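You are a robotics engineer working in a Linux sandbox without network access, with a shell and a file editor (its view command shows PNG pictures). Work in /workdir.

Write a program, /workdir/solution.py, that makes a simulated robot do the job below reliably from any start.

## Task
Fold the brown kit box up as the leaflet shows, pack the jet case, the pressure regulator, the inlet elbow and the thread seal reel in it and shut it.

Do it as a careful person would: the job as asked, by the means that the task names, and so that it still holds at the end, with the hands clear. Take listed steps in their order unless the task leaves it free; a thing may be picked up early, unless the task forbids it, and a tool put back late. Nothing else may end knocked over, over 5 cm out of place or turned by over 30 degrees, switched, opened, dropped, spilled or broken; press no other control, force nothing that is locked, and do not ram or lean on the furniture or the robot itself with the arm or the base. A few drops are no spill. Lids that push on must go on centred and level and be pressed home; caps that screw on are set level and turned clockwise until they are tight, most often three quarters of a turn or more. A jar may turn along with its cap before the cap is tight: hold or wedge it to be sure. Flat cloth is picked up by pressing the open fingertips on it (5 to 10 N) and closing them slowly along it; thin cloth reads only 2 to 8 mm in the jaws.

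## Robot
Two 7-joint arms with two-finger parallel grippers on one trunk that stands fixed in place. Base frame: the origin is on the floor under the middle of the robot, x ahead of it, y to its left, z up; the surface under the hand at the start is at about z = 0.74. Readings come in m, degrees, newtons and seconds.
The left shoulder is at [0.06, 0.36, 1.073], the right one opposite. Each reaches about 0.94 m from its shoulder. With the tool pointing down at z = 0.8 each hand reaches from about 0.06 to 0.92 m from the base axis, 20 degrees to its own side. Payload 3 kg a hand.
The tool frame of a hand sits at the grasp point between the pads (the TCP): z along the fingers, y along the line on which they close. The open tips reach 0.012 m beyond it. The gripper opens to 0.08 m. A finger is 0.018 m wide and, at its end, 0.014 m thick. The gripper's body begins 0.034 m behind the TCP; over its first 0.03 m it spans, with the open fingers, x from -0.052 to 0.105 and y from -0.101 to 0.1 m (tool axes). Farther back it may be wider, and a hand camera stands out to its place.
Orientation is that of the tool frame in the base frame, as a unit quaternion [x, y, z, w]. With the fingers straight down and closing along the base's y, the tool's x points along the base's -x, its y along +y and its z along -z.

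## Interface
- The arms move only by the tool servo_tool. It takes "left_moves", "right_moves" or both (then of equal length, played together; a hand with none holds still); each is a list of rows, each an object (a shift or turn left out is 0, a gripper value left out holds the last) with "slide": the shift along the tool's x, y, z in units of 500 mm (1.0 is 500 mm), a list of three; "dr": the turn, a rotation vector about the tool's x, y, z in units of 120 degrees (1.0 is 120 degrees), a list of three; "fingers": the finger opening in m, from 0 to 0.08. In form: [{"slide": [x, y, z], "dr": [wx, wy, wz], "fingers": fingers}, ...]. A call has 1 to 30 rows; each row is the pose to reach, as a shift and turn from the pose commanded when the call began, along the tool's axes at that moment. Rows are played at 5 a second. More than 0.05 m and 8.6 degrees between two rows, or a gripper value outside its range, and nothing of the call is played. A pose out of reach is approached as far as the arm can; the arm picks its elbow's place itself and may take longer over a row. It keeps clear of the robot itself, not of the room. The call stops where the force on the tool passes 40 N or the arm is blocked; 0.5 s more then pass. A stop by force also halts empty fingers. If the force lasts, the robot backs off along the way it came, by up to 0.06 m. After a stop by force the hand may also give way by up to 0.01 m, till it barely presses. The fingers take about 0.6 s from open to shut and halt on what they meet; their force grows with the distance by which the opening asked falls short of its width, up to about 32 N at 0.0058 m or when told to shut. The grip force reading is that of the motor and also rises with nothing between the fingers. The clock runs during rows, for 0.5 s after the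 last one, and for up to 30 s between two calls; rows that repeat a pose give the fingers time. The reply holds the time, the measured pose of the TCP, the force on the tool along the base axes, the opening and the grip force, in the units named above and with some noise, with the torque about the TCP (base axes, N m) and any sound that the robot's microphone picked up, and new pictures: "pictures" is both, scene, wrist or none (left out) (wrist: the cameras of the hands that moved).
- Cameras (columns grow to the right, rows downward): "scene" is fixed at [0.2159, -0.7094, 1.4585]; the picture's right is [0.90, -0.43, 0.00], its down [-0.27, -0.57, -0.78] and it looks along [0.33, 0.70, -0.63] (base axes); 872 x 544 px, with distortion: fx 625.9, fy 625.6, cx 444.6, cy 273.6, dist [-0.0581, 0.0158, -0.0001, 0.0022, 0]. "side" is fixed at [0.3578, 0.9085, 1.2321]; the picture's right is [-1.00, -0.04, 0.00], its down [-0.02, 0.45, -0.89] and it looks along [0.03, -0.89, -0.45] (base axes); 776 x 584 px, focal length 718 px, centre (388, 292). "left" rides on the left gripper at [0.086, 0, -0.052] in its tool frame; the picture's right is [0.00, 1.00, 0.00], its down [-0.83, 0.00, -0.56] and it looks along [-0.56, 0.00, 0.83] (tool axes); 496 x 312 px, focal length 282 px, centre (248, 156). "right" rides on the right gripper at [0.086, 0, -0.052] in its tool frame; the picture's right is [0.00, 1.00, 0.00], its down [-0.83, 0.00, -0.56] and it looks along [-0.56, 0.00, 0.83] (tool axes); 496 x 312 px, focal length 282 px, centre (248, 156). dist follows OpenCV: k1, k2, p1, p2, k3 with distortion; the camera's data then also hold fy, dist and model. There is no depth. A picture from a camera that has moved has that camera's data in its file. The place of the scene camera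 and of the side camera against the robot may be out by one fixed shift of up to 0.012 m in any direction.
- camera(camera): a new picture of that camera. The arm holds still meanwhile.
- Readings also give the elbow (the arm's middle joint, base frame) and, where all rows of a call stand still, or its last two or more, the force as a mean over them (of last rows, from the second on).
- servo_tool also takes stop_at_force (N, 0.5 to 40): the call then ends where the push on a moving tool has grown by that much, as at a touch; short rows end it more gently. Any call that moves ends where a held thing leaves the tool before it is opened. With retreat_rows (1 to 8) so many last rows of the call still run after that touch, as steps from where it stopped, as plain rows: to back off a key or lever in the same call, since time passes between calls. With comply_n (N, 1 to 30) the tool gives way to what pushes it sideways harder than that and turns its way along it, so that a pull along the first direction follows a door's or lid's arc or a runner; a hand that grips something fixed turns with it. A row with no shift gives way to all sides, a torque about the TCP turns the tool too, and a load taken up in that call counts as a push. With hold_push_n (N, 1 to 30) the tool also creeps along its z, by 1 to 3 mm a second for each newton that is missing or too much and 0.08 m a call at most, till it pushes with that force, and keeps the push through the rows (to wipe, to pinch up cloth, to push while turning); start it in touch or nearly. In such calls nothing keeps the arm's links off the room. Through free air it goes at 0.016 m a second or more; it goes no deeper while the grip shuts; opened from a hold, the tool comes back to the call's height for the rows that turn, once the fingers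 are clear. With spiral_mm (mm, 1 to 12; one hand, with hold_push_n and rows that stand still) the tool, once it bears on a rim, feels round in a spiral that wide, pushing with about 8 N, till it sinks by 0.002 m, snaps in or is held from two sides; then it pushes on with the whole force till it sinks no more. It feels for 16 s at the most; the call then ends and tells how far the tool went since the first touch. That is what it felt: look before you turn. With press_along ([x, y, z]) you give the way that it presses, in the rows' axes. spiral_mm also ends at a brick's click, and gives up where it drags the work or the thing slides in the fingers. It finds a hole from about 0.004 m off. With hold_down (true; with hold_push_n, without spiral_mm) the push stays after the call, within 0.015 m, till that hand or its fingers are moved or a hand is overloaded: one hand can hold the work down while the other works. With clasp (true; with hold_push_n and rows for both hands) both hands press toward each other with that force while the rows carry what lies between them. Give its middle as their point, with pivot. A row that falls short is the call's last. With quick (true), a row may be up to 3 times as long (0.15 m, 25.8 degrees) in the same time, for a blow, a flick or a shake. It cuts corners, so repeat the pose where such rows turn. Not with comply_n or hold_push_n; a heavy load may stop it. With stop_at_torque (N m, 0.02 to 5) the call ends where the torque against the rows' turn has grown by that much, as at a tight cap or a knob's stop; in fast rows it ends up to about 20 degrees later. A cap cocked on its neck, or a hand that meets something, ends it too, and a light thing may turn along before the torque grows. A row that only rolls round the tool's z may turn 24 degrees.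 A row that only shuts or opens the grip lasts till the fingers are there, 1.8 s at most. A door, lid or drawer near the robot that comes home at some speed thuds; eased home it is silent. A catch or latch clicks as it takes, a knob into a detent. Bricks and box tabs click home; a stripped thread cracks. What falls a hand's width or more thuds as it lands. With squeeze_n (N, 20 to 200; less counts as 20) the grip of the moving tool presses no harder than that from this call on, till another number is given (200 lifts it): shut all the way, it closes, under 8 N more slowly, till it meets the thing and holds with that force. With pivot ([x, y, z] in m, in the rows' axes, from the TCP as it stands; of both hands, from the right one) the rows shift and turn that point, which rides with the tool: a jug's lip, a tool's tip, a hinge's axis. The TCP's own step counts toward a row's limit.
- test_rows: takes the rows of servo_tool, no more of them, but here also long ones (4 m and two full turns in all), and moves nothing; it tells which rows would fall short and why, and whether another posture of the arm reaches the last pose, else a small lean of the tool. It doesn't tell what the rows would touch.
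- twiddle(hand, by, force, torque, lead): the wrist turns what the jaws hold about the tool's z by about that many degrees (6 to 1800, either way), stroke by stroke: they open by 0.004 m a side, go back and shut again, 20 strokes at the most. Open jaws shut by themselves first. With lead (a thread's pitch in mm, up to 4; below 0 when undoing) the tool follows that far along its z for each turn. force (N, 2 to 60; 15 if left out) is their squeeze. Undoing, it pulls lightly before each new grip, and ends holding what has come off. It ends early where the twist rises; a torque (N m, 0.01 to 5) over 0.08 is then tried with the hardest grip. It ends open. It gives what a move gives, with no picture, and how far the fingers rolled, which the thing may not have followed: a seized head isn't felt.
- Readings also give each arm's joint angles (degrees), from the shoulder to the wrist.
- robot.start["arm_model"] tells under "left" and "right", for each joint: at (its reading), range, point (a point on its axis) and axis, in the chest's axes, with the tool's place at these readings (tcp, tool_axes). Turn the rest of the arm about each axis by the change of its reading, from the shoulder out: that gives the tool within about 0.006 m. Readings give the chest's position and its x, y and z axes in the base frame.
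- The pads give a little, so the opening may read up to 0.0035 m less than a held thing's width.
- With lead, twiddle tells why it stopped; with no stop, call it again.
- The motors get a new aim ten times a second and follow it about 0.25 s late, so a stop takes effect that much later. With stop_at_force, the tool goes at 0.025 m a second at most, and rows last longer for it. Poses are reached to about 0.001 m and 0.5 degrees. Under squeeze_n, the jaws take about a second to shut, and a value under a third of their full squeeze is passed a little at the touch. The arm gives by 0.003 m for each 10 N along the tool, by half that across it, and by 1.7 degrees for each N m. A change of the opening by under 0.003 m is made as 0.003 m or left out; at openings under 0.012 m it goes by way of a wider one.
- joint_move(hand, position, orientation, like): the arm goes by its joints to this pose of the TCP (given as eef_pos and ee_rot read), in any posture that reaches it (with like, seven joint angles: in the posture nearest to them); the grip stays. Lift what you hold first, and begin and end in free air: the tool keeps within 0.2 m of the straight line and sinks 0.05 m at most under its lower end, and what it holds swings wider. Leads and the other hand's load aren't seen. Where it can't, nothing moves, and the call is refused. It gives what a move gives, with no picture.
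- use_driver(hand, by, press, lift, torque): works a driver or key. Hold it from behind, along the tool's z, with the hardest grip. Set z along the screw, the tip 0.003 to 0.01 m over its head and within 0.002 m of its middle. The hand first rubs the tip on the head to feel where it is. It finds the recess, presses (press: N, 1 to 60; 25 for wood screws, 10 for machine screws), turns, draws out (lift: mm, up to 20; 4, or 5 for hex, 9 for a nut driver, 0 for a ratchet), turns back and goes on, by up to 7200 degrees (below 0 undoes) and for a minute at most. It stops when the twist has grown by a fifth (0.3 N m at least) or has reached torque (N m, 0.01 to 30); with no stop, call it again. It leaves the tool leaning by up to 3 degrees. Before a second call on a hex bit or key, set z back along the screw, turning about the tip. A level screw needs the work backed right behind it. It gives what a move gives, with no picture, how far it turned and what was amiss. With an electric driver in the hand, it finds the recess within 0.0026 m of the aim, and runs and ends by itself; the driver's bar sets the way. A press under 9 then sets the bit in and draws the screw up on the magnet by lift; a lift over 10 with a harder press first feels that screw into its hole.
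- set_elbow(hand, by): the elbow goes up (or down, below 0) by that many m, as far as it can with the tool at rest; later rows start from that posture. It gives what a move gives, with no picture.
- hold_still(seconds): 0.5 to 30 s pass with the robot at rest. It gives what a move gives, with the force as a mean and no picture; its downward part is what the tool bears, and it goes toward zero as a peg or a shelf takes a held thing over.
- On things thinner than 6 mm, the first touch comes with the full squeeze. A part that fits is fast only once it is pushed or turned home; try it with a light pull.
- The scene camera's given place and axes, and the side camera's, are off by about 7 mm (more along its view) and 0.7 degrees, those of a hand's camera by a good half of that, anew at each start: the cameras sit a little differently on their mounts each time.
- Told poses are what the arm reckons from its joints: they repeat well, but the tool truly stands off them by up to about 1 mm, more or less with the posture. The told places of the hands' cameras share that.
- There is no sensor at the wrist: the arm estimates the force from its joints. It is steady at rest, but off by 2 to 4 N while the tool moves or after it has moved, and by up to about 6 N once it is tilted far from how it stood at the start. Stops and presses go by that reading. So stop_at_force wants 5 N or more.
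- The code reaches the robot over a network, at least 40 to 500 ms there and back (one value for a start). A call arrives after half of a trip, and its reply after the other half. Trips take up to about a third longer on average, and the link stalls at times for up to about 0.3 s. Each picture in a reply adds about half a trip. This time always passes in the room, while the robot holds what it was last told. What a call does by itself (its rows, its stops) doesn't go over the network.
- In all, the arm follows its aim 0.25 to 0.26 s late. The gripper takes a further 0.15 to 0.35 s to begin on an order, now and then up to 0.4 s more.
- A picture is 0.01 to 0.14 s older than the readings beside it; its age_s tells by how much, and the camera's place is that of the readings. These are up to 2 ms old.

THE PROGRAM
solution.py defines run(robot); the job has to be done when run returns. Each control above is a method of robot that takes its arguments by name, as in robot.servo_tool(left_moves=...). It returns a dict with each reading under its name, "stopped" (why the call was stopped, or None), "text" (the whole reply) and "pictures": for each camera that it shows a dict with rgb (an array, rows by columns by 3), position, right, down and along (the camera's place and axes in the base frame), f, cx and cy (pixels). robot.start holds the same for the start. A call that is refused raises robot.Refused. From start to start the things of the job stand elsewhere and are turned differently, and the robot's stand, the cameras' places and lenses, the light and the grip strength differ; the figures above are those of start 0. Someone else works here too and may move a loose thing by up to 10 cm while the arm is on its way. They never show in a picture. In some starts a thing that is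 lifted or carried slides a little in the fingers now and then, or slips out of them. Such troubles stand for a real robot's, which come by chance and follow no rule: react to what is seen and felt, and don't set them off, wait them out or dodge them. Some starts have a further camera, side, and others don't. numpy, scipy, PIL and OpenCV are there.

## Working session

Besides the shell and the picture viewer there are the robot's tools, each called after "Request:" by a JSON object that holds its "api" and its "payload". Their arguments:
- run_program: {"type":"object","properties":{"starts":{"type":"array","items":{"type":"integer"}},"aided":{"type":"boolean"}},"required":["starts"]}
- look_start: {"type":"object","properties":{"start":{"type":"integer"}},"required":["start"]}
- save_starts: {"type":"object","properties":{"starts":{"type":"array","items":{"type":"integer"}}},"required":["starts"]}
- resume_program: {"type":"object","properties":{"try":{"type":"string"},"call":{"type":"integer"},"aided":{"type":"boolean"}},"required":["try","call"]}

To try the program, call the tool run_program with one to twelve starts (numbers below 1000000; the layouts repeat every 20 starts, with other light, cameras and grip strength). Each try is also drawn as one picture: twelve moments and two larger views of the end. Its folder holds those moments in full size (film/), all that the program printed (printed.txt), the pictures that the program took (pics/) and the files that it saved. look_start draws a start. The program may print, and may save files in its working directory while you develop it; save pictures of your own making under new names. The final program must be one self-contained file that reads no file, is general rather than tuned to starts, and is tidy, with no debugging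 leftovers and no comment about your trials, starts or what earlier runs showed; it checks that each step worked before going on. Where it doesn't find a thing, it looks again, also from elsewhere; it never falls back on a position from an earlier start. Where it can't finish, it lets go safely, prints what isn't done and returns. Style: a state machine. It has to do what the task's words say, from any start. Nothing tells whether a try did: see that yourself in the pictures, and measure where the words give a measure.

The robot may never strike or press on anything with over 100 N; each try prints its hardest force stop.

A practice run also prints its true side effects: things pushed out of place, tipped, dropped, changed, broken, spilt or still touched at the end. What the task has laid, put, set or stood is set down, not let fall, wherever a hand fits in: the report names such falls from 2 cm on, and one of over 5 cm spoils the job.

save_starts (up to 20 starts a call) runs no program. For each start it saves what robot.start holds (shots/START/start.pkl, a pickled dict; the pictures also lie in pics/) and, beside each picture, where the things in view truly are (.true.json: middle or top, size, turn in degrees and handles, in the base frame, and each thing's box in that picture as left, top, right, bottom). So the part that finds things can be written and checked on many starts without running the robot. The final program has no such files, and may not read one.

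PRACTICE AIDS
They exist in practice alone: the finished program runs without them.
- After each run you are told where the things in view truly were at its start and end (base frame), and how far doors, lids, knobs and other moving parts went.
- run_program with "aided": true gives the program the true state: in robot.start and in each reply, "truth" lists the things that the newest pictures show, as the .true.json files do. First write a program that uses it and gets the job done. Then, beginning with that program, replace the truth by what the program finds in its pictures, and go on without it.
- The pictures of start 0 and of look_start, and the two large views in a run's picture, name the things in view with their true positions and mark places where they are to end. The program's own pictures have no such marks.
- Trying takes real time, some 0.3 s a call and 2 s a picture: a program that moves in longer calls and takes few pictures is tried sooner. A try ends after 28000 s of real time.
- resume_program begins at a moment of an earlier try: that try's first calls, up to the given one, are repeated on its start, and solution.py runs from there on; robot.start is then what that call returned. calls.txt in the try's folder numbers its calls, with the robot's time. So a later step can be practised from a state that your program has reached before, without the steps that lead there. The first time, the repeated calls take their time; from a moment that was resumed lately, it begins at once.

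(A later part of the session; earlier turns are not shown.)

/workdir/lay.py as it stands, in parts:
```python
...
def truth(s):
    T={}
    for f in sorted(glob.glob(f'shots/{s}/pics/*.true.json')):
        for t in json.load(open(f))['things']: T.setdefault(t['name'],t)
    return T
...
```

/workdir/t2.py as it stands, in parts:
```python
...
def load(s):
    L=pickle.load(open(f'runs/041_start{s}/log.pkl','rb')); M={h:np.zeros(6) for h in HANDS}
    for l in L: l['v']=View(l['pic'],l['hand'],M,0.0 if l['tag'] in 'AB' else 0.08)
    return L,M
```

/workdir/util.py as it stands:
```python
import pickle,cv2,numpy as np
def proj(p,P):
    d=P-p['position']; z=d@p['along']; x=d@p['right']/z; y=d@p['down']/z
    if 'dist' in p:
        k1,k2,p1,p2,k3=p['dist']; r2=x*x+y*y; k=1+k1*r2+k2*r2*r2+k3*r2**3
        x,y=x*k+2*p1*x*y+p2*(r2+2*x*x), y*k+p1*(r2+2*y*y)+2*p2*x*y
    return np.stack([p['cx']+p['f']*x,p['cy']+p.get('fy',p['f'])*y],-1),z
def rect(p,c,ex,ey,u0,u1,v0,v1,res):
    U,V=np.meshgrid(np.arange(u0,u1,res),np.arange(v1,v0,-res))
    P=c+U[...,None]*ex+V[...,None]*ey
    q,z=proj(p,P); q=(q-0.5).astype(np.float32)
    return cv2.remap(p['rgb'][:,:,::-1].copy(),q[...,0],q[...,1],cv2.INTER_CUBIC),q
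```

```bash
cd /workdir && for f in f10 f11 f12 f14; do echo "#### $f"; cat $f.py; done; cat t2.py t5.py mont.py kin.py
```

```text
#### f10
DOWN=frame(-Z,-X)
def lidpt(T,BW,s,n=0):
    return V(0,0.078+0.051*cs(BW)[0]+s*cs(T)[0]-n*cs(T)[1],0.001+0.051*cs(BW)[1]+s*cs(T)[1]+n*cs(T)[0])
def lift(b,h,hinge,out,L,cam,name,w=0.08,a1=50):
    hinge=V(*hinge); out=V(*out)
    R=rot(np.cross(Z,out),np.degrees(0.0025/w))@frame(-Z,cam)
    sg=np.sign(R[:,1]@out); off=(0,w/2*sg,TIP)
    P=lambda u,z,st=0.04: b.at(hinge+out*u+Z*(z+0.0005),R,off)+(w,st)
    r=L-0.005
    b.go(h,P(L+0.007,0.09),P(L+0.007,0.01)); b.sync(h)
    for k in range(3):
        b.go(h,P(L+0.007,0.003,0.01),P(L+0.007,-0.001,0.001),P(r+0.001,-0.001,0.002),*[P(r*cs(a)[0],r*cs(a)[1],0.01) for a in np.linspace(0,a1,int(a1/5)+1)],log=True)
        A=b.see('s',(h,))
        if A.get(name,0)>30: break
        b.go(h,P(L+0.007,0.04))
    return P
def run(robot):
    b=Bot(robot); b.setbox((0.559,-0.032),21); h='left'
    RR=rot(X,40)@frame(-Z,Y); off=(-0.0088,0,TIP)
    print(b.last['left_joint angles'],b.last['right_joint angles'])
    b.go('right',b.at((0,-0.15,0.17),DOWN)); b.go(h,b.at((0,0.27,0.2),DOWN)); print(b.last['left_joint angles'])
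    try: home(b,h,b.at((0,0.27,0.2),DOWN))
    except robot.Refused as e: print(e)
    b.go('right',b.at((0,0.12,0.13),RR))
    hold(b,'right',(-0.01,0.155,0.002),RR,off,0.009)
    P=lift(b,'left',(0.05,0.2762,0),(0,1,0),0.043,-X,'FL',0.06,45)
    b.go(h,*[P(r*cs(a)[0],r*cs(a)[1],0.01) for a,r in ((50,0.039),(58,0.0395),(66,0.04),(75,0.04))],log=True); b.see('75',('left',))
    b.go(h,P(0.02,0.05,0.01),P(0.05,0.04,0.02),P(0.05,0.012,0.02)); b.see('let',('left',))
    b.go(h,*[P(0.043*cs(a)[0],0.043*cs(a)[1]-0.012+0.001,0.01) for a in (30,40,50,60,70,80,90)],log=True); b.see('hook',('left',))
    def G(T,t,g,n=0.03,st=0.02,ds=0.0):
        return b.at(lidpt(T,T,0.1472+ds)+rot(X,t)@V(0,0,n)+0.05*X,rot(X,t)@DOWN,(0,0,0))+(g,st)
    b.go(h,P(0.001,0.02),G(0,0,0.03,st=0.02)); b.go(h,G(0,0,0.0),log=True); b.see('pinch',('left',))
    if b.last['left_gripper_width']<0.001: return
    b.by('right',[0,0,0.1]); b.go('right',b.at((0,-0.15,0.2),frame(-Z,Y))); home(b,'right',b.at((0,-0.15,0.2),frame(-Z,-Y)),(20,20,5,120,0,40,-80))
    hold(b,'right',(0,-0.076,0.053),rot(X,38)@frame(-Z,-Y),(0.0088,0,TIP),0.008)
    b.go(h,*[G(T,t,0.0,ds=0.002) for T,t in ((10,5),(20,5),(30,5),(40,5),(50,10),(60,10),(70,10),(80,10),(88,10))],log=True); b.wait(1); b.see(88,('scene','side'))
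    b.go(h,*[G(T,t,0.0,ds=0.001) for T,t in ((75,10),(60,15),(45,30),(30,45))],log=True); b.wait(1); b.see(30,('scene','side'))
    b.go(h,G(30,10,0.0),G(30,0,0.0)); b.go(h,G(30,0,0.05)); b.go(h,G(30,0,0.05,0.09)); b.see('rel',('scene','side'))
    def Q(T,BW,s,p,st=0.015,d=0):
        return b.at(lidpt(T,BW,s,d-0.001),rot(X,-p)@frame(-Z,Y),(-0.0088,0,TIP))+(0.07,st)
    b.go(h,b.at((0,0.33,0.22),frame(-Z,Y))+(0.07,),Q(20,20,0.22,45,0.04),Q(20,20,0.14,45,0.02)); b.see('under',('scene',))
    b.go(h,*[Q(T,T,s,p) for T,s,p in ((35,0.135,45),(50,0.13,45))],log=True); A=b.see('50',('scene','side'))
    if A.get('LID',0)>25: return
    b.go(h,*[Q(T,T,s,45) for T,s in ((65,0.125),(80,0.115),(88,0.09),(92,0.065))],log=True); b.see('90',('scene','side'))
    b.go(h,*[Q(T,90,0.055,p) for T,p in ((102,45),(110,45),(120,45),(130,40))],log=True); b.see(130,('scene','side'))
    H=lambda y,z,p=15,st=0.01: b.at((0,y,z),rot(X,p)@frame(-Z,-Y),(-0.0088,0,TIP))+(0.08,st)
    b.by('right',[0,0,0.012]); b.go('right',H(-0.125,0.07,30,0.03),H(-0.125,0.062))
    b.go(h,*[Q(T,90,0.055,p,0.006) for T,p in ((140,40),(150,38),(156,38))],log=True); b.see(156,('scene','right'))
#### f11
DOWN=frame(-Z,-X)
def lidpt(T,BW,s,n=0):
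    return V(0,0.078+0.051*cs(BW)[0]+s*cs(T)[0]-n*cs(T)[1],0.001+0.051*cs(BW)[1]+s*cs(T)[1]+n*cs(T)[0])
def run(robot):
    b=Bot(robot); b.setbox((0.564,-0.031),21)
    b.by('right',[0,0,0.1]); b.go('right',b.at((0,-0.25,0.2),frame(-Z,-Y))); b.go('left',b.at((0,0.35,0.22),DOWN))
    W=lambda x,y,z,yaw,g=None,st=0.04: (V(x,y,0.74+z+TIP),rot(Z,yaw)@DOWN,g,st)
    for h,c,yaw,w,slot in (('right',(0.357,-0.238),70,0.036,(-0.042,-0.028)),('right',(0.691,-0.398),-10,0.04,(0.04,-0.028)),('left',(0.355,0.31),-20,0.042,(-0.04,0.028)),('left',(0.546,0.339),20,0.05,(0.035,0.026))):
        b.go(h,W(*c,0.16,yaw,0.07)); b.go(h,W(*c,0.08,yaw)); b.see('item',(h,))
        b.go(h,W(*c,0.008,yaw)); b.grip(h,0.0,log=True); b.go(h,W(*c,0.2,yaw)); b.wait(1); print(b.F(h))
        b.go(h,b.at((*slot,0.2),DOWN),b.at((*slot,0.03),DOWN),b.at((*slot,0.0115),DOWN)+(None,0.006),log=True); b.grip(h,w+0.008); b.by(h,[0,0,0.12]); b.see('placed',(h,))
        if slot[0]>0: b.go(h,b.at((0,-0.25 if h=='right' else 0.2,0.22),DOWN))
    h='left'; b.see('packed',('scene',),upd=True)
    b.go('right',b.at((0,-0.15,0.2),frame(-Z,-Y)))
    hold(b,'right',(0,-0.076,0.053),rot(X,38)@frame(-Z,-Y),(0.0088,0,TIP),0.008)
    def Q(T,BW,s,p,st=0.015,d=0):
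        return b.at(lidpt(T,BW,s,d-0.001),rot(X,-p)@frame(-Z,Y),(-0.0088,0,TIP))+(0.07,st)
    b.go(h,b.at((0,0.33,0.22),frame(-Z,Y))+(0.07,),Q(20,20,0.22,45,0.04),Q(20,20,0.14,45,0.02)); b.see('under',('scene',))
    b.go(h,*[Q(T,T,s,p) for T,s,p in ((35,0.135,45),(50,0.13,45))],log=True); A=b.see('50',('scene','side'))
    if A.get('LID',0)>25: return
    b.go(h,*[Q(T,T,s,45) for T,s in ((65,0.125),(80,0.115),(88,0.09),(92,0.075))],log=True); b.see('90',('scene','side'))
    b.go(h,*[Q(T,90,0.07,p) for T,p in ((102,45),(110,45),(120,45),(134,40))],log=True); b.see(134,('scene','side'))
#### f12
DOWN=frame(-Z,-X)
def lidpt(T,BW,s,n=0):
    return V(0,0.078+0.051*cs(BW)[0]+s*cs(T)[0]-n*cs(T)[1],0.001+0.051*cs(BW)[1]+s*cs(T)[1]+n*cs(T)[0])
def run(robot):
    b=Bot(robot); b.setbox((0.563,-0.032),20); h='left'
    def Q(T,BW,s,p,st=0.015,d=0):
        return b.at(lidpt(T,BW,s,d-0.001),rot(X,-p)@frame(-Z,Y),(-0.0088,0,TIP))+(0.07,st)
    H=lambda y,z,p=15,st=0.01: b.at((0,y,z),rot(X,p)@frame(-Z,-Y),(-0.0088,0,TIP))+(0.08,st)
    b.by('right',[0,0,0.014]); b.go('right',H(-0.125,0.08,30,0.03),H(-0.125,0.08)); b.sync('right'); b.see('free',('scene',))
    b.go(h,*[Q(T,90,0.07,p,0.006) for T,p in ((140,40),(150,38),(157,38))],log=True); b.see(157,('scene','right'),upd=True)
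    b.go('right',H(-0.10,0.075),H(-0.091,0.073),H(-0.087,0.068),H(-0.082,0.064),log=True); b.see('t1',('scene','right'))
    b.go('right',H(-0.076,0.0615),H(-0.069,0.061),H(-0.063,0.061),log=True); b.see('t2',('scene','right'))
    b.path(left=[Q(163,90,0.07,38,0.003),Q(167,90,0.07,38,0.003)],right=[H(-0.065,0.061),H(-0.069,0.061)],log=True); b.see(167,('scene','right'))
    b.go('right',H(-0.1,0.075),H(-0.2,0.12,15,0.04)); b.see('away',('scene',))
    b.go(h,Q(172,90,0.07,25,0.004),Q(180,90,0.07,15,0.004),log=True); b.see('press',('scene','side'))
    b.by(h,[0,0,0.008],step=0.002); b.see('up',('scene',))
    b.by(h,[0,0,0.02],step=0.004); b.see('up',('scene',))
    b.by(h,[0,0.1,0.12],step=0.02); b.see('end',('scene','side')); b.wait(15); b.see('end',('scene','side'))
#### f14
DOWN=frame(-Z,-X)
def run(robot):
    b=Bot(robot); h='right'
    b.go('left',(V(0.5,0.45,1.05),DOWN,0.08),step=0.05); b.see('s',('scene',),upd=True)
    b.go(h,b.at((0,0.03,0.12),DOWN)+(0.08,),step=0.05)
    for name,press,kw,d in (('light',0.0000,dict(step=0.006,rs=2),(0.0,-0.05,-12)),('push',0.001,dict(step=0.01,rs=3,hold_push_n=6),(0.0,0.06,12)),('push slow',0.001,dict(step=0.005,rs=1.5,hold_push_n=8),(0.0,-0.06,-12)),('light fast',0.0,dict(step=0.012,rs=3),(0.0,0.06,12))):
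        b.go(h,b.at((0,0.03,0.01),DOWN),step=0.05); b.sync(h)
        b.go(h,b.at((0,0.03,0.004),DOWN)+(None,0.003),b.at((0,0.03,press),DOWN)+(None,0.001),log=True)
        C=b.C[:2]+d[:2]; yaw=b.yaw+d[2]; b.setbox(C,yaw)
        b.go(h,b.at((0,0.03,press),DOWN),log=True,**kw)
        b.by(h,[0,0,0.05]); print(name,'want',C,yaw); b.see(name,('right',),upd=True)
import pickle,sys,time
exec(''.join(open(f).read() for f in('p1_base.py','p2_model.py','p3_vision.py','p4_site.py')))
np.set_printoptions(precision=2,suppress=True,linewidth=200)
def tbox(T):
    B=T['brown kit box']; f=1 if abs(B['yaw'])<90 else -1
    return Box(*B['centre'][:2],B['yaw'] if f>0 else wrap(B['yaw']-180),f)
POSE={'x':0.01,'y':0.01,'yaw':3}
def load(s):
    L=pickle.load(open(f'runs/041_start{s}/log.pkl','rb')); M={h:np.zeros(6) for h in HANDS}
    for l in L: l['v']=View(l['pic'],l['hand'],M,0.0 if l['tag'] in 'AB' else 0.08)
    return L,M
from t2 import *
ims=[]
for s in (0,1,3,4,8,11,15,18):
    L,M=load(s); C=[l for l in L if l['tag'] in('own','own2','down','other','dragged')]; S=[l for l in L if l['tag'] in 'AB']; V=[l['v'] for l in S]
    T=S[-1]['truth']; t=tbox(T); t0=time.time()
    b=search_box(V,[Box(0,0,a,f) for f in(1,-1) for a in range(-90,90,3)]); t1=time.time()
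    fit_box([l['v'] for l in C],tbox(L[-1]['truth']),POSE,calibrate=HANDS)
    b2,d,n=fit_box(V,b,POSE); site=Site(V,b2); w=site.work_place(b.flip); t2=time.time()
    print(s,b.flip,*[vec(*[(x.state[k]-t.state[k])*(1000 if k!='yaw' else 1) for k in POSE]) for x in(b,b2)],'cx %.3f'%w.state['x'],'%.1f %.1f'%(t1-t0,t2-t1))
    out=[]
    for v in V:
        for n,(m,p,a) in find_parts(v,b2,site,Grid((0.15,-0.85),(0.95,0.85),0.002)).items():
            out.append(f"{n[-5:]} {m*1000:.1f} {np.linalg.norm(p-T[n]['centre'][:2])*1000:.0f}mm {wrap(a-T[n]['yaw'],PARTS[n].period):.0f}")
    print('   ',' | '.join(sorted(out)),'%.1f'%(time.time()-t2))
    im=np.dstack([site.to_edge>0,site.to_stand==0,ROOM.paint(footprint(w))])*np.uint8(200); im[ROOM.paint(footprint(b2))>0]//=2; ims.append(im[::-1,::-1])
v=L[-1]['v']; ims.append(cv2.resize(np.uint8(v.rgb*(0.4+0.6*v.clear[...,None]))[:,:,::-1],im.shape[1::-1]))
cv2.imwrite('tmp/a.png',np.vstack([np.hstack(ims[i:i+3]) for i in range(0,9,3)]))
import sys,glob,cv2,numpy as np
# mont.py pattern cols scale [x0 y0 x1 y1]
import os
d=sorted(glob.glob('runs/*'))[-1] if not os.environ.get('RUN') else glob.glob('runs/'+os.environ['RUN']+'*')[0]
f=sum([sorted(glob.glob(d+'/'+p)) for p in sys.argv[1].split(',')],[]); cols=int(sys.argv[2]); sc=float(sys.argv[3])
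if os.environ.get('SEL'): f=eval('f['+os.environ['SEL']+']') if ':' in os.environ['SEL'] else [f[int(i)] for i in os.environ['SEL'].split(',')]
a=[]
for n in f:
    im=cv2.imread(n)
    if len(sys.argv)>4: x0,y0,x1,y1=map(int,sys.argv[4:8]); im=im[y0:y1,x0:x1]
    im=cv2.resize(im,None,fx=sc,fy=sc,interpolation=cv2.INTER_AREA if sc<1 else cv2.INTER_CUBIC)
    if a: im=cv2.resize(im,a[0].shape[1::-1])
    cv2.putText(im,n.split('/')[-1][:-4],(3,12),0,0.4,(0,255,255)); a.append(im)
while len(a)%cols: a.append(a[0]*0)
cv2.imwrite('tmp/a.png',np.vstack([np.hstack(a[i:i+cols]) for i in range(0,len(a),cols)]))
import numpy as np, pickle
from scipy.spatial.transform import Rotation as Rot
M=pickle.load(open('/workdir/shots/13/start.pkl','rb'))['arm_model']
CH=np.array([0,0,1.0731])
def fk(h,q):
    m=M[h]; R=np.eye(3); t=np.zeros(3); pts=[]; ax=[]
    for a,p,q0,qi in zip(m['axis'],m['point'],m['at'],q):
        a=np.array(a)/np.linalg.norm(a); p=np.array(p)
        pts.append(R@p+t+CH); ax.append(R@a)
        Ri=Rot.from_rotvec(a*np.radians(qi-q0)).as_matrix()
        t=R@(p-Ri@p)+t; R=R@Ri
    return R@np.array(m['tcp'])+t+CH,R@np.array(m['tool_axes']).T,np.array(pts),np.array(ax)
def segd(a,b,c,d):
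    s=np.linspace(0,1,41)[:,None]; A=a+s*(b-a); B=c+s*(d-c)
    D=np.linalg.norm(A[:,None]-B[None],axis=2); i,j=np.unravel_index(D.argmin(),D.shape); return D.min(),i/40,j/40
def chain(h,q):
    p,R,P,ax=fk(h,q)
    return {'upper':(P[1],P[2]),'fore':(P[3],P[4]),'wrist':(P[4],P[6]),'flange':(P[6],p-R[:,2]*0.1),'hand':(p-R[:,2]*0.1,p)}
def gap(ql,qr):
    L=chain('left',ql); Rr=chain('right',qr)
    return sorted((round(segd(*a,*b)[0],3),n,m,segd(*a,*b)[1:]) for n,a in L.items() for m,b in Rr.items())
if __name__=='__main__':
    np.set_printoptions(precision=3,suppress=True)
    qr=[12.5, 34.9, 5.2, 112.7, 52.2, 49.6, 44.8]
    print(fk('right',qr)[2],fk('right',qr)[0])
    for ql in ([18.6, 31.5, 23.3, 99.3, -30.9, 99.6, 73.3],[13.6, 16.8, 23.1, 123.7, 10.5, 24.5, 46.8]):
        print(fk('left',ql)[2],fk('left',ql)[0]); print(gap(ql,qr)[:5])
```

View /workdir/start0/pics/000_scene.png

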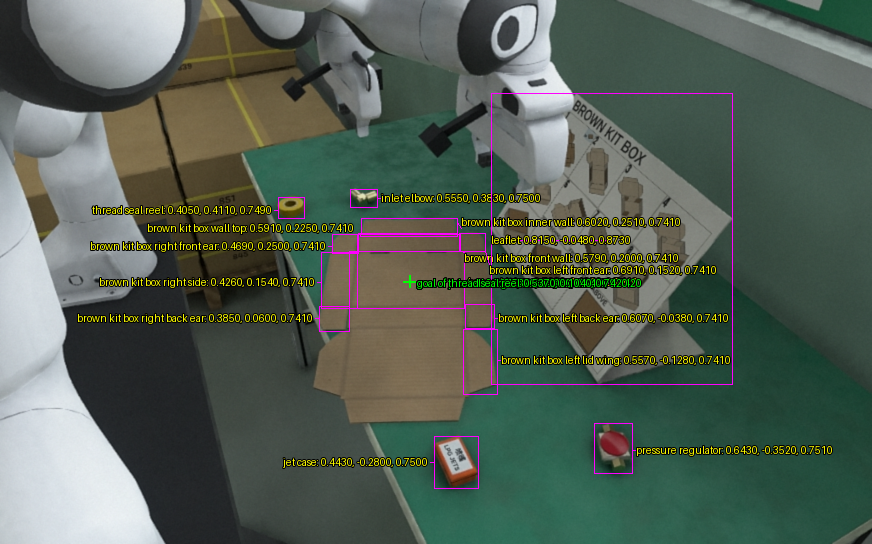

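```bash
cd /workdir && cat lay.py; python3 - <<'E'
import json,glob
for s in range(20):
    T={}
    for f in glob.glob(f'shots/{s}/pics/*.true.json'):
        d=json.load(open(f)); d=d if isinstance(d,list) else d.get('things',d)
        for t in d: T[t['name']]=t
    g=lambda n:(T[n]['centre'][0],T[n]['centre'][1],T[n].get('yaw')) if n in T else None
    print(s,*[g(n) for n in('brown kit box','jet case','pressure regulator','inlet elbow','thread seal reel','leaflet')])
print(list(T)); print(T['brown kit box']); print(T['brown kit box lid'] if 'brown kit box lid' in T else '')
E
ls runs/042_start12; cat runs/042_start12/calls.txt | head -5
```

```text
import json,glob,pickle,numpy as np,cv2
from util import *
def truth(s):
    T={}
    for f in sorted(glob.glob(f'shots/{s}/pics/*.true.json')):
        for t in json.load(open(f))['things']: T.setdefault(t['name'],t)
    return T
half=[(0,-.183),(.036,-.183),(.036,-.186),(.069,-.186),(.069,-.183),(.09,-.183),(.09,-.135),(.096,-.133),(.146,-.133),(.146,.133),(.096,.133),(.0917,.135),(.12,.155),(.134,.18),(.134,.255),(.0917,.271),(.086,.2762),(.074,.319),(0,.319)]
OUT=np.array(half+[(-x,y) for x,y in half[::-1]])
def R2(a): a=np.radians(a); return np.array([[np.cos(a),-np.sin(a)],[np.sin(a),np.cos(a)]])
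if __name__=='__main__':
  ims=[]
  for s in range(20):
    S=pickle.load(open(f'shots/{s}/start.pkl','rb')); T=truth(s); res=0.004
    im,_=rect(S['pictures']['scene'],np.array([0,0,.741]),np.array([0,-1.,0]),np.array([1.,0,0]),-.65,.75,.1,1.1,res)
    px=lambda P: np.int32(np.c_[(-P[:,1]+.65)/res,(1.1-P[:,0])/res])
    B=T['brown kit box']; cv2.polylines(im,[px(OUT@R2(B['yaw']).T+B['centre'][:2])],True,(0,255,255))
    for n in ('leaflet','jet case','pressure regulator','inlet elbow','thread seal reel'):
        if n in T:
            t=T[n]; c=np.array([(-1,-1),(1,-1),(1,1),(-1,1)])*np.array(t['size'][:2])/2
            cv2.polylines(im,[px(c@R2(t['yaw']).T+t['centre'][:2])],True,(255,0,255))
    cv2.putText(im,f"{s} {B['centre'][:2]} {B['yaw']}",(3,12),0,0.4,(0,255,255))
    for x in (.3,.5,.7): cv2.circle(im,tuple(px(np.array([[x,0]]))[0].tolist()),2,(0,0,255),-1)
    ims.append(im)
  cv2.imwrite('tmp/a.png',np.vstack([np.hstack(ims[i:i+4]) for i in range(0,20,4)]))
0 (0.538, 0.105, 156.0) (0.443, -0.28, -94.0) (0.643, -0.352, -113.0) (0.555, 0.383, 9.0) (0.405, 0.411, 77.0) (0.815, -0.048, -97.0)
1 (0.457, -0.109, 25.0) (0.373, -0.407, 147.0) (0.473, -0.433, -29.0) (0.452, 0.286, -82.0) (0.605, 0.2, -133.0) None
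2 (0.559, -0.165, -7.0) (0.438, -0.383, 7.0) (0.588, -0.544, 115.0) (0.442, 0.221, -62.0) (0.591, 0.226, -168.0) None
3 (0.452, -0.16, -12.0) (0.412, -0.441, -152.0) (0.648, -0.521, -42.0) (0.393, 0.168, 80.0) (0.458, 0.314, 142.0) (0.754, -0.083, -87.0)
4 (0.463, -0.148, 12.0) (0.46, -0.501, 100.0) (0.597, -0.509, -10.0) (0.523, 0.218, 110.0) (0.634, 0.121, 136.0) None
5 (0.448, -0.161, -17.0) (0.675, -0.449, 84.0) (0.484, -0.418, 88.0) (0.373, 0.216, -85.0) (0.536, 0.203, -136.0) None
6 (0.509, -0.047, 8.0) (0.464, -0.305, 32.0) (0.327, -0.369, 8.0) (0.418, 0.354, -140.0) (0.323, 0.28, -104.0) (0.779, 0.141, -79.0)
7 (0.445, -0.035, 159.0) (0.309, -0.386, 76.0) (0.568, -0.369, -75.0) (0.436, 0.382, 148.0) (0.538, 0.215, 117.0) (0.807, 0.03, -93.0)
8 (0.614, -0.14, 8.0) (0.697, -0.546, -36.0) (0.489, -0.471, 28.0) (0.569, 0.208, -142.0) (0.818, 0.146, 125.0) None
9 (0.631, -0.043, 21.0) (0.503, -0.292, -107.0) (0.718, -0.318, -6.0) (0.501, 0.358, 65.0) (0.634, 0.318, -111.0) None
10 (0.592, -0.036, 31.0) (0.696, -0.349, 170.0) (0.547, -0.353, -10.0) (0.49, 0.46, 79.0) (0.587, 0.353, -93.0) None
11 (0.464, -0.205, 12.0) (0.557, -0.441, -37.0) (0.636, -0.524, -25.0) (0.367, 0.133, 15.0) (0.689, -0.032, -25.0) None
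12 (0.515, -0.04, 21.0) (0.528, -0.348, -160.0) (0.638, -0.358, 165.0) (0.447, 0.483, -104.0) (0.704, 0.37, -82.0) None
13 (0.565, -0.047, 10.0) (0.357, -0.238, 70.0) (0.691, -0.398, 170.0) (0.355, 0.31, 160.0) (0.546, 0.339, 58.0) None
14 (0.578, -0.192, 19.0) (0.452, -0.441, 110.0) (0.715, -0.462, 143.0) (0.508, 0.286, 84.0) (0.57, 0.185, 36.0) (0.875, 0.003, -81.0)
15 (0.543, -0.072, -7.0) (0.657, -0.434, 100.0) (0.645, -0.342, -18.0) (0.392, 0.084, 145.0) (0.749, 0.295, -157.0) None
16 (0.467, -0.168, 25.0) (0.713, -0.358, 146.0) (0.499, -0.486, -175.0) (0.413, 0.229, -116.0) (0.628, 0.341, -111.0) None
17 (0.475, -0.196, -25.0) (0.56, -0.473, 93.0) (0.607, -0.561, -167.0) (0.399, 0.144, -82.0) (0.547, 0.18, -111.0) (0.805, -0.133, -94.0)
18 (0.464, -0.23, 28.0) (0.382, -0.484, 137.0) (0.541, -0.635, -130.0) (0.619, 0.165, 48.0) (0.59, 0.058, 83.0) None
19 (0.506, -0.206, 36.0) (0.638, -0.438, 139.0) (0.777, -0.405, 4.0) (0.428, 0.152, 69.0) (0.457, 0.273, -101.0) None
['brown kit box', 'jet case', 'brown kit box inside', 'pressure regulator', 'inlet elbow', 'thread seal reel', 'brown kit box left front ear', 'brown kit box wall top', 'brown kit box inner wall', 'brown kit box front wall', 'brown kit box right lid wing', 'brown kit box left side', 'brown kit box right back ear', 'brown kit box lid', 'brown kit box lid flap', 'brown kit box back wall']
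{'name': 'brown kit box', 'centre': [0.506, -0.206, 0.741], 'size': [0.192, 0.156, 0.002], 'yaw': 36.0, 'tilt': 0, 'foot_top_z': [0.74, 0.742], 'box': [0, 0, 139, 160]}
{'name': 'brown kit box lid', 'centre': [0.388, -0.041, 0.741], 'moves': 'turns', 'axis': [0.81, 0.58, 0.0], 'pivot': [0.431, -0.101, 0.741], 'now': 0.0, 'shut_open': [90.0, 0.0], 'box': [96, 0, 259, 77]}
calls.txt
film
film.png
pics
printed.txt
solution.py
1 1.6 s servo_tool
2 1.8 s camera
3 3.8 s servo_tool
4 5.0 s servo_tool
5 6.9 s servo_tool
```

```bash
cd /workdir && python3 - <<'E'
import json,glob,pickle
from lay import truth
T=truth(13)
for n,t in T.items(): print(t)
S=pickle.load(open('shots/13/start.pkl','rb'))
print(S.keys()); print(S['arm_model'])
E
cat runs/040*/printed.txt | tail -40; ls runs
```

```text
{'name': 'brown kit box', 'centre': [0.565, -0.047, 0.741], 'size': [0.192, 0.156, 0.002], 'yaw': 10.0, 'tilt': 0, 'foot_top_z': [0.74, 0.742], 'box': [0, 43, 33, 99]}
{'name': 'jet case', 'centre': [0.357, -0.238, 0.75], 'size': [0.06, 0.036, 0.02], 'yaw': 70.0, 'tilt': 0, 'foot_top_z': [0.74, 0.76]}
{'name': 'brown kit box inside', 'top': [0.565, -0.045, 0.742], 'size': [0.166, 0.121], 'yaw': 10.0}
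{'name': 'pressure regulator', 'centre': [0.691, -0.398, 0.751], 'size': [0.066, 0.04, 0.022], 'yaw': 170.0, 'tilt': 0, 'foot_top_z': [0.74, 0.762]}
{'name': 'inlet elbow', 'centre': [0.355, 0.31, 0.75], 'size': [0.042, 0.042, 0.021], 'yaw': 160.0, 'tilt': 0, 'foot_top_z': [0.74, 0.761]}
{'name': 'thread seal reel', 'centre': [0.546, 0.339, 0.749], 'size': [0.052, 0.049, 0.018], 'yaw': 58.0, 'tilt': 0, 'foot_top_z': [0.74, 0.758], 'box': [295, 0, 353, 19]}
{'name': 'brown kit box left front ear', 'centre': [0.463, -0.171, 0.741], 'handles': [[0.478, -0.191, 0.741]], 'moves': 'turns', 'axis': [-0.98, -0.17, 0.0], 'pivot': [0.458, -0.142, 0.741], 'now': -0.0, 'shut_open': [90.0, 0.0]}
{'name': 'brown kit box right lid wing', 'centre': [0.639, 0.175, 0.741], 'handles': [[0.652, 0.19, 0.741]], 'moves': 'turns', 'axis': [0.17, -0.98, 0.0], 'pivot': [0.62, 0.169, 0.741], 'now': 0.0, 'shut_open': [90.0, 0.0], 'box': [80, 58, 209, 111]}
{'name': 'brown kit box lid flap', 'centre': [0.513, 0.246, 0.741], 'handles': [[0.511, 0.26, 0.741]], 'moves': 'turns', 'axis': [0.98, 0.17, 0.0], 'pivot': [0.517, 0.225, 0.741], 'now': 0.0, 'shut_open': [90.0, 0.0], 'box': [200, 0, 254, 52]}
{'name': 'brown kit box wall top', 'centre': [0.588, -0.176, 0.741], 'moves': 'turns', 'axis': [-0.98, -0.17, 0.0], 'pivot': [0.587, -0.173, 0.741], 'now': -0.0, 'shut_open': [90.0, 0.0]}
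{'name': 'brown kit box front wall', 'centre': [0.583, -0.149, 0.741], 'moves': 'turns', 'axis': [-0.98, -0.17, 0.0], 'pivot': [0.578, -0.124, 0.741], 'now': -0.0, 'shut_open': [90.0, 0.0]}
{'name': 'brown kit box inner wall', 'centre': [0.593, -0.204, 0.741], 'handles': [[0.596, -0.22, 0.741]], 'moves': 'turns', 'axis': [-0.98, -0.17, 0.0], 'pivot': [0.588, -0.179, 0.741], 'now': -0.0, 'shut_open': [90.0, 0.0]}
{'name': 'brown kit box left side', 'centre': [0.445, -0.068, 0.741], 'moves': 'turns', 'axis': [-0.17, 0.98, 0.0], 'pivot': [0.47, -0.063, 0.741], 'now': 0.0, 'shut_open': [90.0, 0.0]}
{'name': 'brown kit box lid', 'centre': [0.53, 0.153, 0.741], 'moves': 'turns', 'axis': [0.98, 0.17, 0.0], 'pivot': [0.542, 0.08, 0.741], 'now': 0.0, 'shut_open': [90.0, 0.0], 'box': [31, 0, 215, 82]}
{'name': 'brown kit box right back ear', 'centre': [0.666, 0.076, 0.741], 'handles': [[0.659, 0.096, 0.741]], 'moves': 'turns', 'axis': [0.98, 0.17, 0.0], 'pivot': [0.672, 0.049, 0.741], 'now': 0.0, 'shut_open': [90.0, 0.0], 'box': [32, 87, 98, 133]}
{'name': 'brown kit box back wall', 'centre': [0.547, 0.055, 0.741], 'moves': 'turns', 'axis': [0.98, 0.17, 0.0], 'pivot': [0.551, 0.03, 0.741], 'now': -0.0, 'shut_open': [90.0, 0.0], 'box': [0, 0, 78, 93]}
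dict_keys(['stopped', 'text', 'clock', 'left_eef_pos', 'left_ee_rot', 'left_force', 'left_wrist_torque', 'left_gripper_width', 'left_grip_force', 'left_joint angles', 'left_elbow', 'right_eef_pos', 'right_ee_rot', 'right_force', 'right_wrist_torque', 'right_gripper_width', 'right_grip_force', 'right_joint angles', 'right_elbow', 'chest position', 'chest axes', 'pictures', 'arm_model'])
{'left': {'at': [5.66, 9.13, 3.08, 121.96, -0.63, 48.87, 9.2], 'range': [[-164.0, 164.0], [-99.0, 99.0], [-164.0, 164.0], [6.0, 174.0], [-164.0, 164.0], [-33.0, 179.0], [-209.0, 119.0]], 'point': [[0.06, 0.36, 0.0], [0.06, 0.36, 0.0], [0.1099, 0.3551, 0.312], [0.1904, 0.3426, 0.2989], [0.5299, 0.289, 0.1088], [0.5299, 0.289, 0.1088], [0.6169, 0.275, 0.0019]], 'axis': [[0.0, 0.0, -1.0], [0.0986, 0.9951, 0.0], [-0.1579, 0.0156, -0.9873], [0.1513, 0.9884, -0.0085], [-0.7443, 0.1196, 0.6571], [0.1585, 0.9874, -0.0002], [-0.0009, 0.0004, 1.0]], 'slides': [False, False, False, False, False, False, False], 'tcp': [0.6169, 0.275, -0.0981], 'tool_axes': [[-1.0, -0.0013, -0.0009], [-0.0013, 1.0, -0.0004], [0.0009, -0.0004, -1.0]]}, 'right': {'at': [17.16, -8.54, 5.4, 142.37, 1.1, 46.1, 21.62], 'range': [[-164.0, 164.0], [-99.0, 99.0], [-164.0, 164.0], [6.0, 174.0], [-164.0, 164.0], [-33.0, 179.0], [-209.0, 119.0]], 'point': [[0.06, -0.36, 0.0], [0.06, -0.36, 0.0], [0.0151, -0.3738, 0.3125], [0.0905, -0.3425, 0.3247], [0.4002, -0.2173, 0.1181], [0.4002, -0.2173, 0.1181], [0.482, -0.1847, 0.0112]], 'axis': [[0.0, 0.0, 1.0], [-0.295, 0.9555, 0.0], [-0.142, -0.0438, 0.9889], [-0.3826, 0.9238, -0.014], [0.6699, 0.2669, -0.6928], [-0.3703, 0.9289, -0.0001], [0.0008, 0.0002, -1.0]], 'slides': [False, False, False, False, False, False, False], 'tcp': [0.4821, -0.1847, -0.0888], 'tool_axes': [[-1.0, -0.002,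 -0.0008], [-0.002, 1.0, 0.0002], [0.0008, 0.0002, -1.0]]}}
#3 free t448 ([0.563, -0.034, 0.741], 20.0, 0) BW=90 FL=55 FW=89 LBE=90 LID=42 LS=90 LW=98 RBE=90 RW=89 WT=88
  l err [-0.5  0.1  0.2] 0.2 F [ 0.1 -1.6  2.7] w 0.0698
#6 157 t450 ([0.564, -0.035, 0.741], 20.0, 0) BW=90 FL=55 FW=89 LBE=90 LID=70 LS=90 LW=98 RBE=90 RS=89 RW=89 WT=88
  r err [-0.1  0.1  0.3] 0.3 F [ 0.  -1.9  1.8] w 0.0796
#9 t1 t452 ([0.564, -0.035, 0.741], 20.0, 0) BW=90 FL=80 FW=89 LBE=90 LID=70 LS=90 LW=98 RBE=90 RS=89 RW=89 WT=88
  r err [-0.1  0.  -0.5] 0.2 F [-0.9 -1.9  2.5] w 0.0796
#12 t2 t453 ([0.564, -0.035, 0.741], 20.0, 0) BW=90 FL=107 FW=89 LBE=90 LID=68 LS=90 LW=98 RBE=90 RS=89 RW=89 WT=88
  l err [-0.1  0.4  0.5] 0.1 F [-1.1  1.6  1.3] w 0.0698
  r err [-0.4  0.4 -0.1] 0.3 F [ 0.1 -1.1  1.8] w 0.0796
#15 167 t455 ([0.565, -0.036, 0.741], 20.0, 0) BW=87 FL=91 FW=89 LBE=89 LID=88 LS=90 LW=98 RBE=89 RS=89 RW=89 WT=88
#17 away t457 ([0.565, -0.036, 0.741], 20.0, 0) BW=87 FL=91 FW=89 LBE=89 LID=88 LS=90 LW=98 RBE=89 RS=89 RW=89 WT=88
  l err [ 0.1 -0.2  2.7] 0.4 F [-1.   0.9  6.3] w 0.0702
#20 press t459 ([0.564, -0.036, 0.741], 20.0, 0) BW=88 FL=85 FW=89 LBE=90 LID=94 LS=90 LW=98 RBE=90 RS=90 RW=89 WT=88
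#22 up t461 ([0.564, -0.036, 0.741], 20.0, 0) BW=88 FL=85 FW=89 LID=95 LS=90 RBE=90 RS=90 RW=89 WT=88
#24 up t462 ([0.564, -0.036, 0.741], 20.0, 0) BW=88 FL=85 FW=89 LID=95 LS=90 RBE=90 RS=90 RW=89 WT=88
#27 end t465 ([0.564, -0.036, 0.741], 20.0, 0) BW=88 FL=85 FW=89 LID=95 LS=90 RBE=90 RS=90 RW=89 WT=88
#30 end t480 ([0.564, -0.036, 0.741], 20.0, 0) BW=88 FL=85 FW=89 LID=95 LS=90 RBE=90 RS=90 RW=89 WT=88
002_start6
003_start6
004_start13
005_start13
006_start13
007_start9
008_start13
009_start13
010_start13
011_start13
012_start13
013_start13
014_start13
015_start13
016_start13
017_start13
018_start13
019_start13
020_start13
021_start13
022_start13
023_start13
024_start13
025_start13
026_start13
027_start13
028_start13
029_start13
030_start13
031_start13
032_start13
033_start13
034_start13
035_start13
036_start13
037_start13
038_start13
039_start13
040_start13
041_start0
041_start1
041_start11
041_start15
041_start18
041_start3
041_start4
041_start8
042_start12
```

```bash
cd /workdir && python3 lay.py && echo ok
```

```text
ok
```

View /workdir/tmp/a.png

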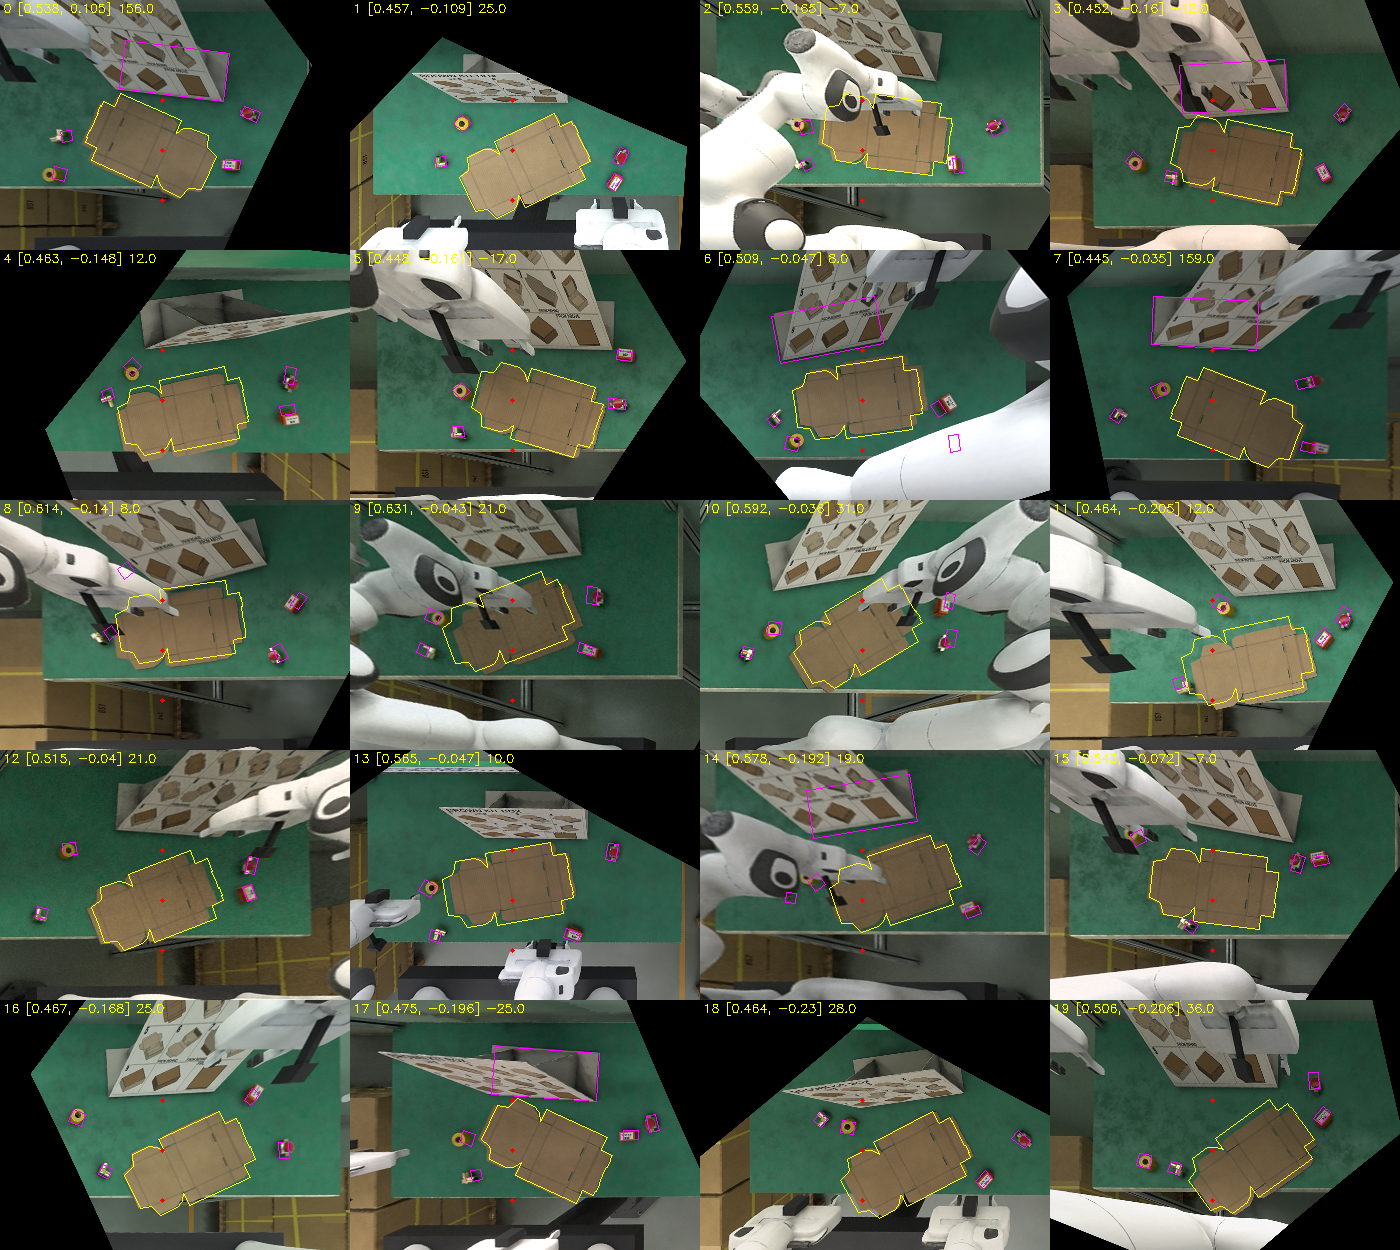

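```bash
cd /workdir && cat f13.py t3.py; python3 - <<'E'
from lay import truth
print([truth(s)['brown kit box']['centre'][2] for s in range(20)],[truth(s)['brown kit box']['foot_top_z'] for s in range(0,20,4)])
import pickle
print(pickle.load(open('shots/13/start.pkl','rb'))['text'][:1500])
E
grep -h STOP runs/0*/printed.txt | cut -c1-200 | sort | uniq | head -20; grep -h SHORT runs/0*/printed.txt | cut -c1-400 | head
```

```text
import pickle
DOWN=frame(-Z,-X)
def run(robot):
    b=Bot(robot); LOG=[]; T={}
    def keep(tag,r):
        for t in r.get('truth',[]): T[t['name']]=t
        for h in('left','right'):
            if h in r['pictures']: LOG.append(dict(tag=tag,hand=h,pic=r['pictures'][h],pos=r[h+'_eef_pos'],rot=r[h+'_ee_rot'],truth=dict(T),q=r[h+'_joint angles']))
        print(tag,round(r['clock'],1),r['left_joint angles'],r['right_joint angles'])
        pickle.dump(LOG,open('log.pkl','wb'))
    keep('start',robot.start)
    for tag,t,x,z in (('A',30,0.50,1.17),('B',8,0.52,1.15)):
        R=rot(Y,t)@DOWN
        b.path(left=[(V(x,0.3,z),R,0.0)],right=[(V(x,-0.3,z),R,0.0)],step=0.05,rs=8.5,pictures='wrist'); keep(tag,b.last)
    B=T['brown kit box']; b.setbox(B['centre'],B['yaw']); m=1 if abs(B['yaw'])<90 else -1
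    fh,bh=('right','left') if m>0 else ('left','right')
    L=T.get('leaflet'); cx=L['centre'][0]-0.0965-0.245 if L else B['centre'][0]
    R0=DOWN if m>0 else rot(Z,180)@DOWN
    b.go(bh,(V(0.5,0.45*m,1.05),DOWN,0.08),step=0.05)
    b.go(fh,b.at((0,0.03,0.12),R0)+(0.08,),b.at((0,0.03,0.01),R0),step=0.05); b.sync(fh)
    b.go(fh,b.at((0,0.03,0.004),R0)+(None,0.003),b.at((0,0.03,0.0),R0)+(None,0.001),b.at((0,0.03,-0.003),R0)+(None,0.002),log=True)
    b.setbox((cx,-0.06*m),0 if m>0 else 180)
    b.go(fh,b.at((0,0.03,-0.003),R0),step=0.015,rs=4,log=True)
    b.by(fh,[0,0,0.15],pictures='wrist'); keep('dragged',b.last); print('want',cx,-0.06*m,'from',B['centre'],B['yaw'],'got',T['brown kit box']['centre'],T['brown kit box']['yaw'])
    for tag,cam,y,z in (('own',1,0.22,0.2),('own2',1,0.2,0.08),('down',0,0.22,0.2),('other',-1,0.25,0.14)):
        w={}
        for h,s in (('left',1),('right',-1)):
            R=frame(-Z,-X if cam==0 else Y*s*cam)
            w[h]=[(V(cx-(0.08 if cam==0 else 0),s*y,0.74+z+TIP),R,0.08)]
        b.path(**w,step=0.05,rs=8.5,pictures='wrist'); keep(tag,b.last)
from t2 import *
R={}
for s in (0,1,3,4,8,11,15,18):
    L,M=load(s); C=[l for l in L if l['tag'] in('own','own2','down','other','dragged')]
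    t=tbox(L[-1]['truth'])
    b,d,n=fit_box([l['v'] for l in C],t,POSE,calibrate=HANDS)
    for l in C:
        v=l['v']
        for name,(flat,seen,normal,scale) in match_outline(v,b,0.004).items():
            c,A=v.camera(); ray=np.c_[(seen-v.middle)/v.focal,np.ones(len(seen))]@A.T
            P=b.local(c+ray*((TABLE+flat[:,2]-c[2])/ray[:,2])[:,None])
            o=np.array(PANELS[name][3])
            for f,p,sc in zip(flat,P,scale):
                if sc>0.0012: continue
                for a,e in zip(o,np.roll(o,-1,0)):
                    u=unit(e-a); tt=(f[:2]-a)@u/np.linalg.norm(e-a); nn=vec(u[1],-u[0])
                    if abs((f[:2]-a)@nn)<1e-6 and 0<tt<1:
                        if (o.mean(0)-a)@nn>0: nn=-nn
                        A_,E_=(abs(a[0]),a[1]),(abs(e[0]),e[1])
                        if A_>E_: A_,E_,tt=E_,A_,1-tt
                        R.setdefault((name if isinstance(name,str) else name[0],tuple(map(float,A_)),tuple(map(float,E_))),[]).append((tt,(p[:2]-f[:2])@nn*1000))
for k,v in sorted(R.items()):
    v=np.array(v); print(k,len(v),*[f'{np.median(v[(v[:,0]>=a)&(v[:,0]<=a+.34),1]):.2f}' if ((v[:,0]>=a)&(v[:,0]<=a+.34)).any() else '-' for a in (0,.33,.66)],'sd %.2f'%v[:,1].std())
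[0.741, 0.741, 0.741, 0.741, 0.741, 0.741, 0.741, 0.741, 0.741, 0.741, 0.741, 0.741, 0.741, 0.741, 0.741, 0.741, 0.741, 0.741, 0.741, 0.741] [[0.74, 0.742], [0.74, 0.742], [0.74, 0.742], [0.74, 0.742], [0.74, 0.742]]
clock: 0.0
left_eef_pos: [0.6169, 0.2749, 0.975]
left_ee_rot: [-0.001, 1.0, 0.0, 0.001]
left_force: [0.0, 0.0, 0.0]
left_wrist_torque: [0.0, 0.0, 0.0]
left_gripper_width: 0.08
left_grip_force: 0.1
left_joint angles: [5.7, 9.1, 3.1, 122.0, -0.6, 48.9, 9.2]
left_elbow: [0.1899, 0.3429, 1.3719]
right_eef_pos: [0.4822, -0.1845, 0.9843]
right_ee_rot: [-0.001, 1.0, 0.0, 0.0]
right_force: [0.0, 0.0, 0.0]
right_wrist_torque: [0.0, 0.0, 0.0]
right_gripper_width: 0.08
right_grip_force: 0.1
right_joint angles: [17.2, -8.5, 5.4, 142.4, 1.1, 46.1, 21.6]
right_elbow: [0.0898, -0.342, 1.3981]
chest position: [0.0, -0.0001, 1.0732]
chest axes: [[1.0, 0.0, 0.0], [0.0, 1.0, 0.0], [0.0, 0.0, 1.0]]
STOP 11.6 stopped in row 2 (right hand): the force on the tool passed its limit at 40 N (the readings are from after the stop); the commande {'right': array([ 0.0066, -0.1401,  0.0147])}
STOP 112.7 stopped in row 5 (right hand): the held thing left the tool; the commanded pose is now the measured one {'right': array([-0.0709, -0.0402,  0.0392])}
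STOP 12.1 stopped in row 2 (right hand): the force on the tool passed its limit at 40 N (the readings are from after the stop); the commande {'right': array([-0.0048, -0.0537,  0.0148])}
STOP 12.2 stopped in row 7 (left hand): the force on the tool passed its limit at 40 N (the readings are from after the stop); the commanded {'left': array([-0.0188,  0.0146,  0.0145])}
STOP 12.5 stopped in row 2 (right hand): the force on the tool passed its limit at 40 N (the readings are from after the stop); the commande {'right': array([-0.0053, -0.1095,  0.0148])}
STOP 12.6 stopped in row 2 (right hand): the force on the tool passed its limit at 40 N (the readings are from after the stop); the commande {'right': array([ 0.0456, -0.0687,  0.0149])}
STOP 12.7 stopped in row 3 (right hand): the force on the tool passed its limit at 40 N (the readings are from after the stop); the commande {'right': array([-0.0095, -0.013 ,  0.0147])}
STOP 121.2 stopped in row 3 (left hand): the force on the tool passed its limit at 48 N (the readings are from after the stop); the commanded {'left': array([0.0737, 0.1005, 0.026 ])}
STOP 14.4 stopped in row 5 (right hand): the force on the tool passed its limit at 40 N (the readings are from after the stop); the commande {'right': array([ 0.0002, -0.0102,  0.0149])}
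STOP 164.2 stopped in row 5 (left hand): the held thing left the tool; the commanded pose is now the measured one {'left': array([-0.0688,  0.0422,  0.0399])}
STOP 26.9 stopped in row 18 (right hand): the force on the tool passed its limit at 40 N (the readings are from after the stop); the command {'right': array([ 0.0366, -0.0515,  0.049 ])}
STOP 27.7 stopped in row 2 (right hand): the force on the tool passed its limit at 40 N (the readings are from after the stop); the commande {'right': array([-0.0205, -0.0174,  0.0142])}
STOP 336.8 stopped in row 12 (right hand): the force on the tool passed its limit at 40 N (the readings are from after the stop); the command {'left': array([0.0018, 0.107 , 0.1546])}
STOP 338.5 stopped in row 5 (left hand): the force on the tool passed its limit at 41 N (the readings are from after the stop); the commanded {'left': array([0.004 , 0.094 , 0.1339])}
STOP 378.9 stopped in row 6 (right hand): the force on the tool passed its limit at 40 N (the readings are from after the stop); the commande {'right': array([-0.0014, -0.0798,  0.0676])}
STOP 381.5 stopped in row 4 (left hand): the force on the tool passed its limit at 45 N (the readings are from after the stop); the commanded {'left': array([0.0027, 0.0185, 0.0815])}
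STOP 84.7 stopped in row 3 (right hand): the force on the tool passed its limit at 44 N (the readings are from after the stop); the commande {'right': array([ 0.0715, -0.1003,  0.0288])}
STOP 90.8 stopped in row 4 (right hand): the held thing left the tool; the commanded pose is now the measured one {'right': array([ 0.068 , -0.0417,  0.0401])}
STOP 98.5 stopped in row 5 (left hand): the force on the tool passed its limit at 63 N (the readings are from after the stop) (hand on the o {'left': array([ 0.5134, -0.0212,  0.8269]), 'right': array
SHORT clock: 26.9
SHORT width: 0.08
SHORT width: 0.08
SHORT ight_grip_force: 0.1
SHORT ight_grip_force: 0.0
SHORT .08
SHORT r_width: 0.08
SHORT per_width: 0.08
SHORT per_width: 0.08
SHORT 0.08
```

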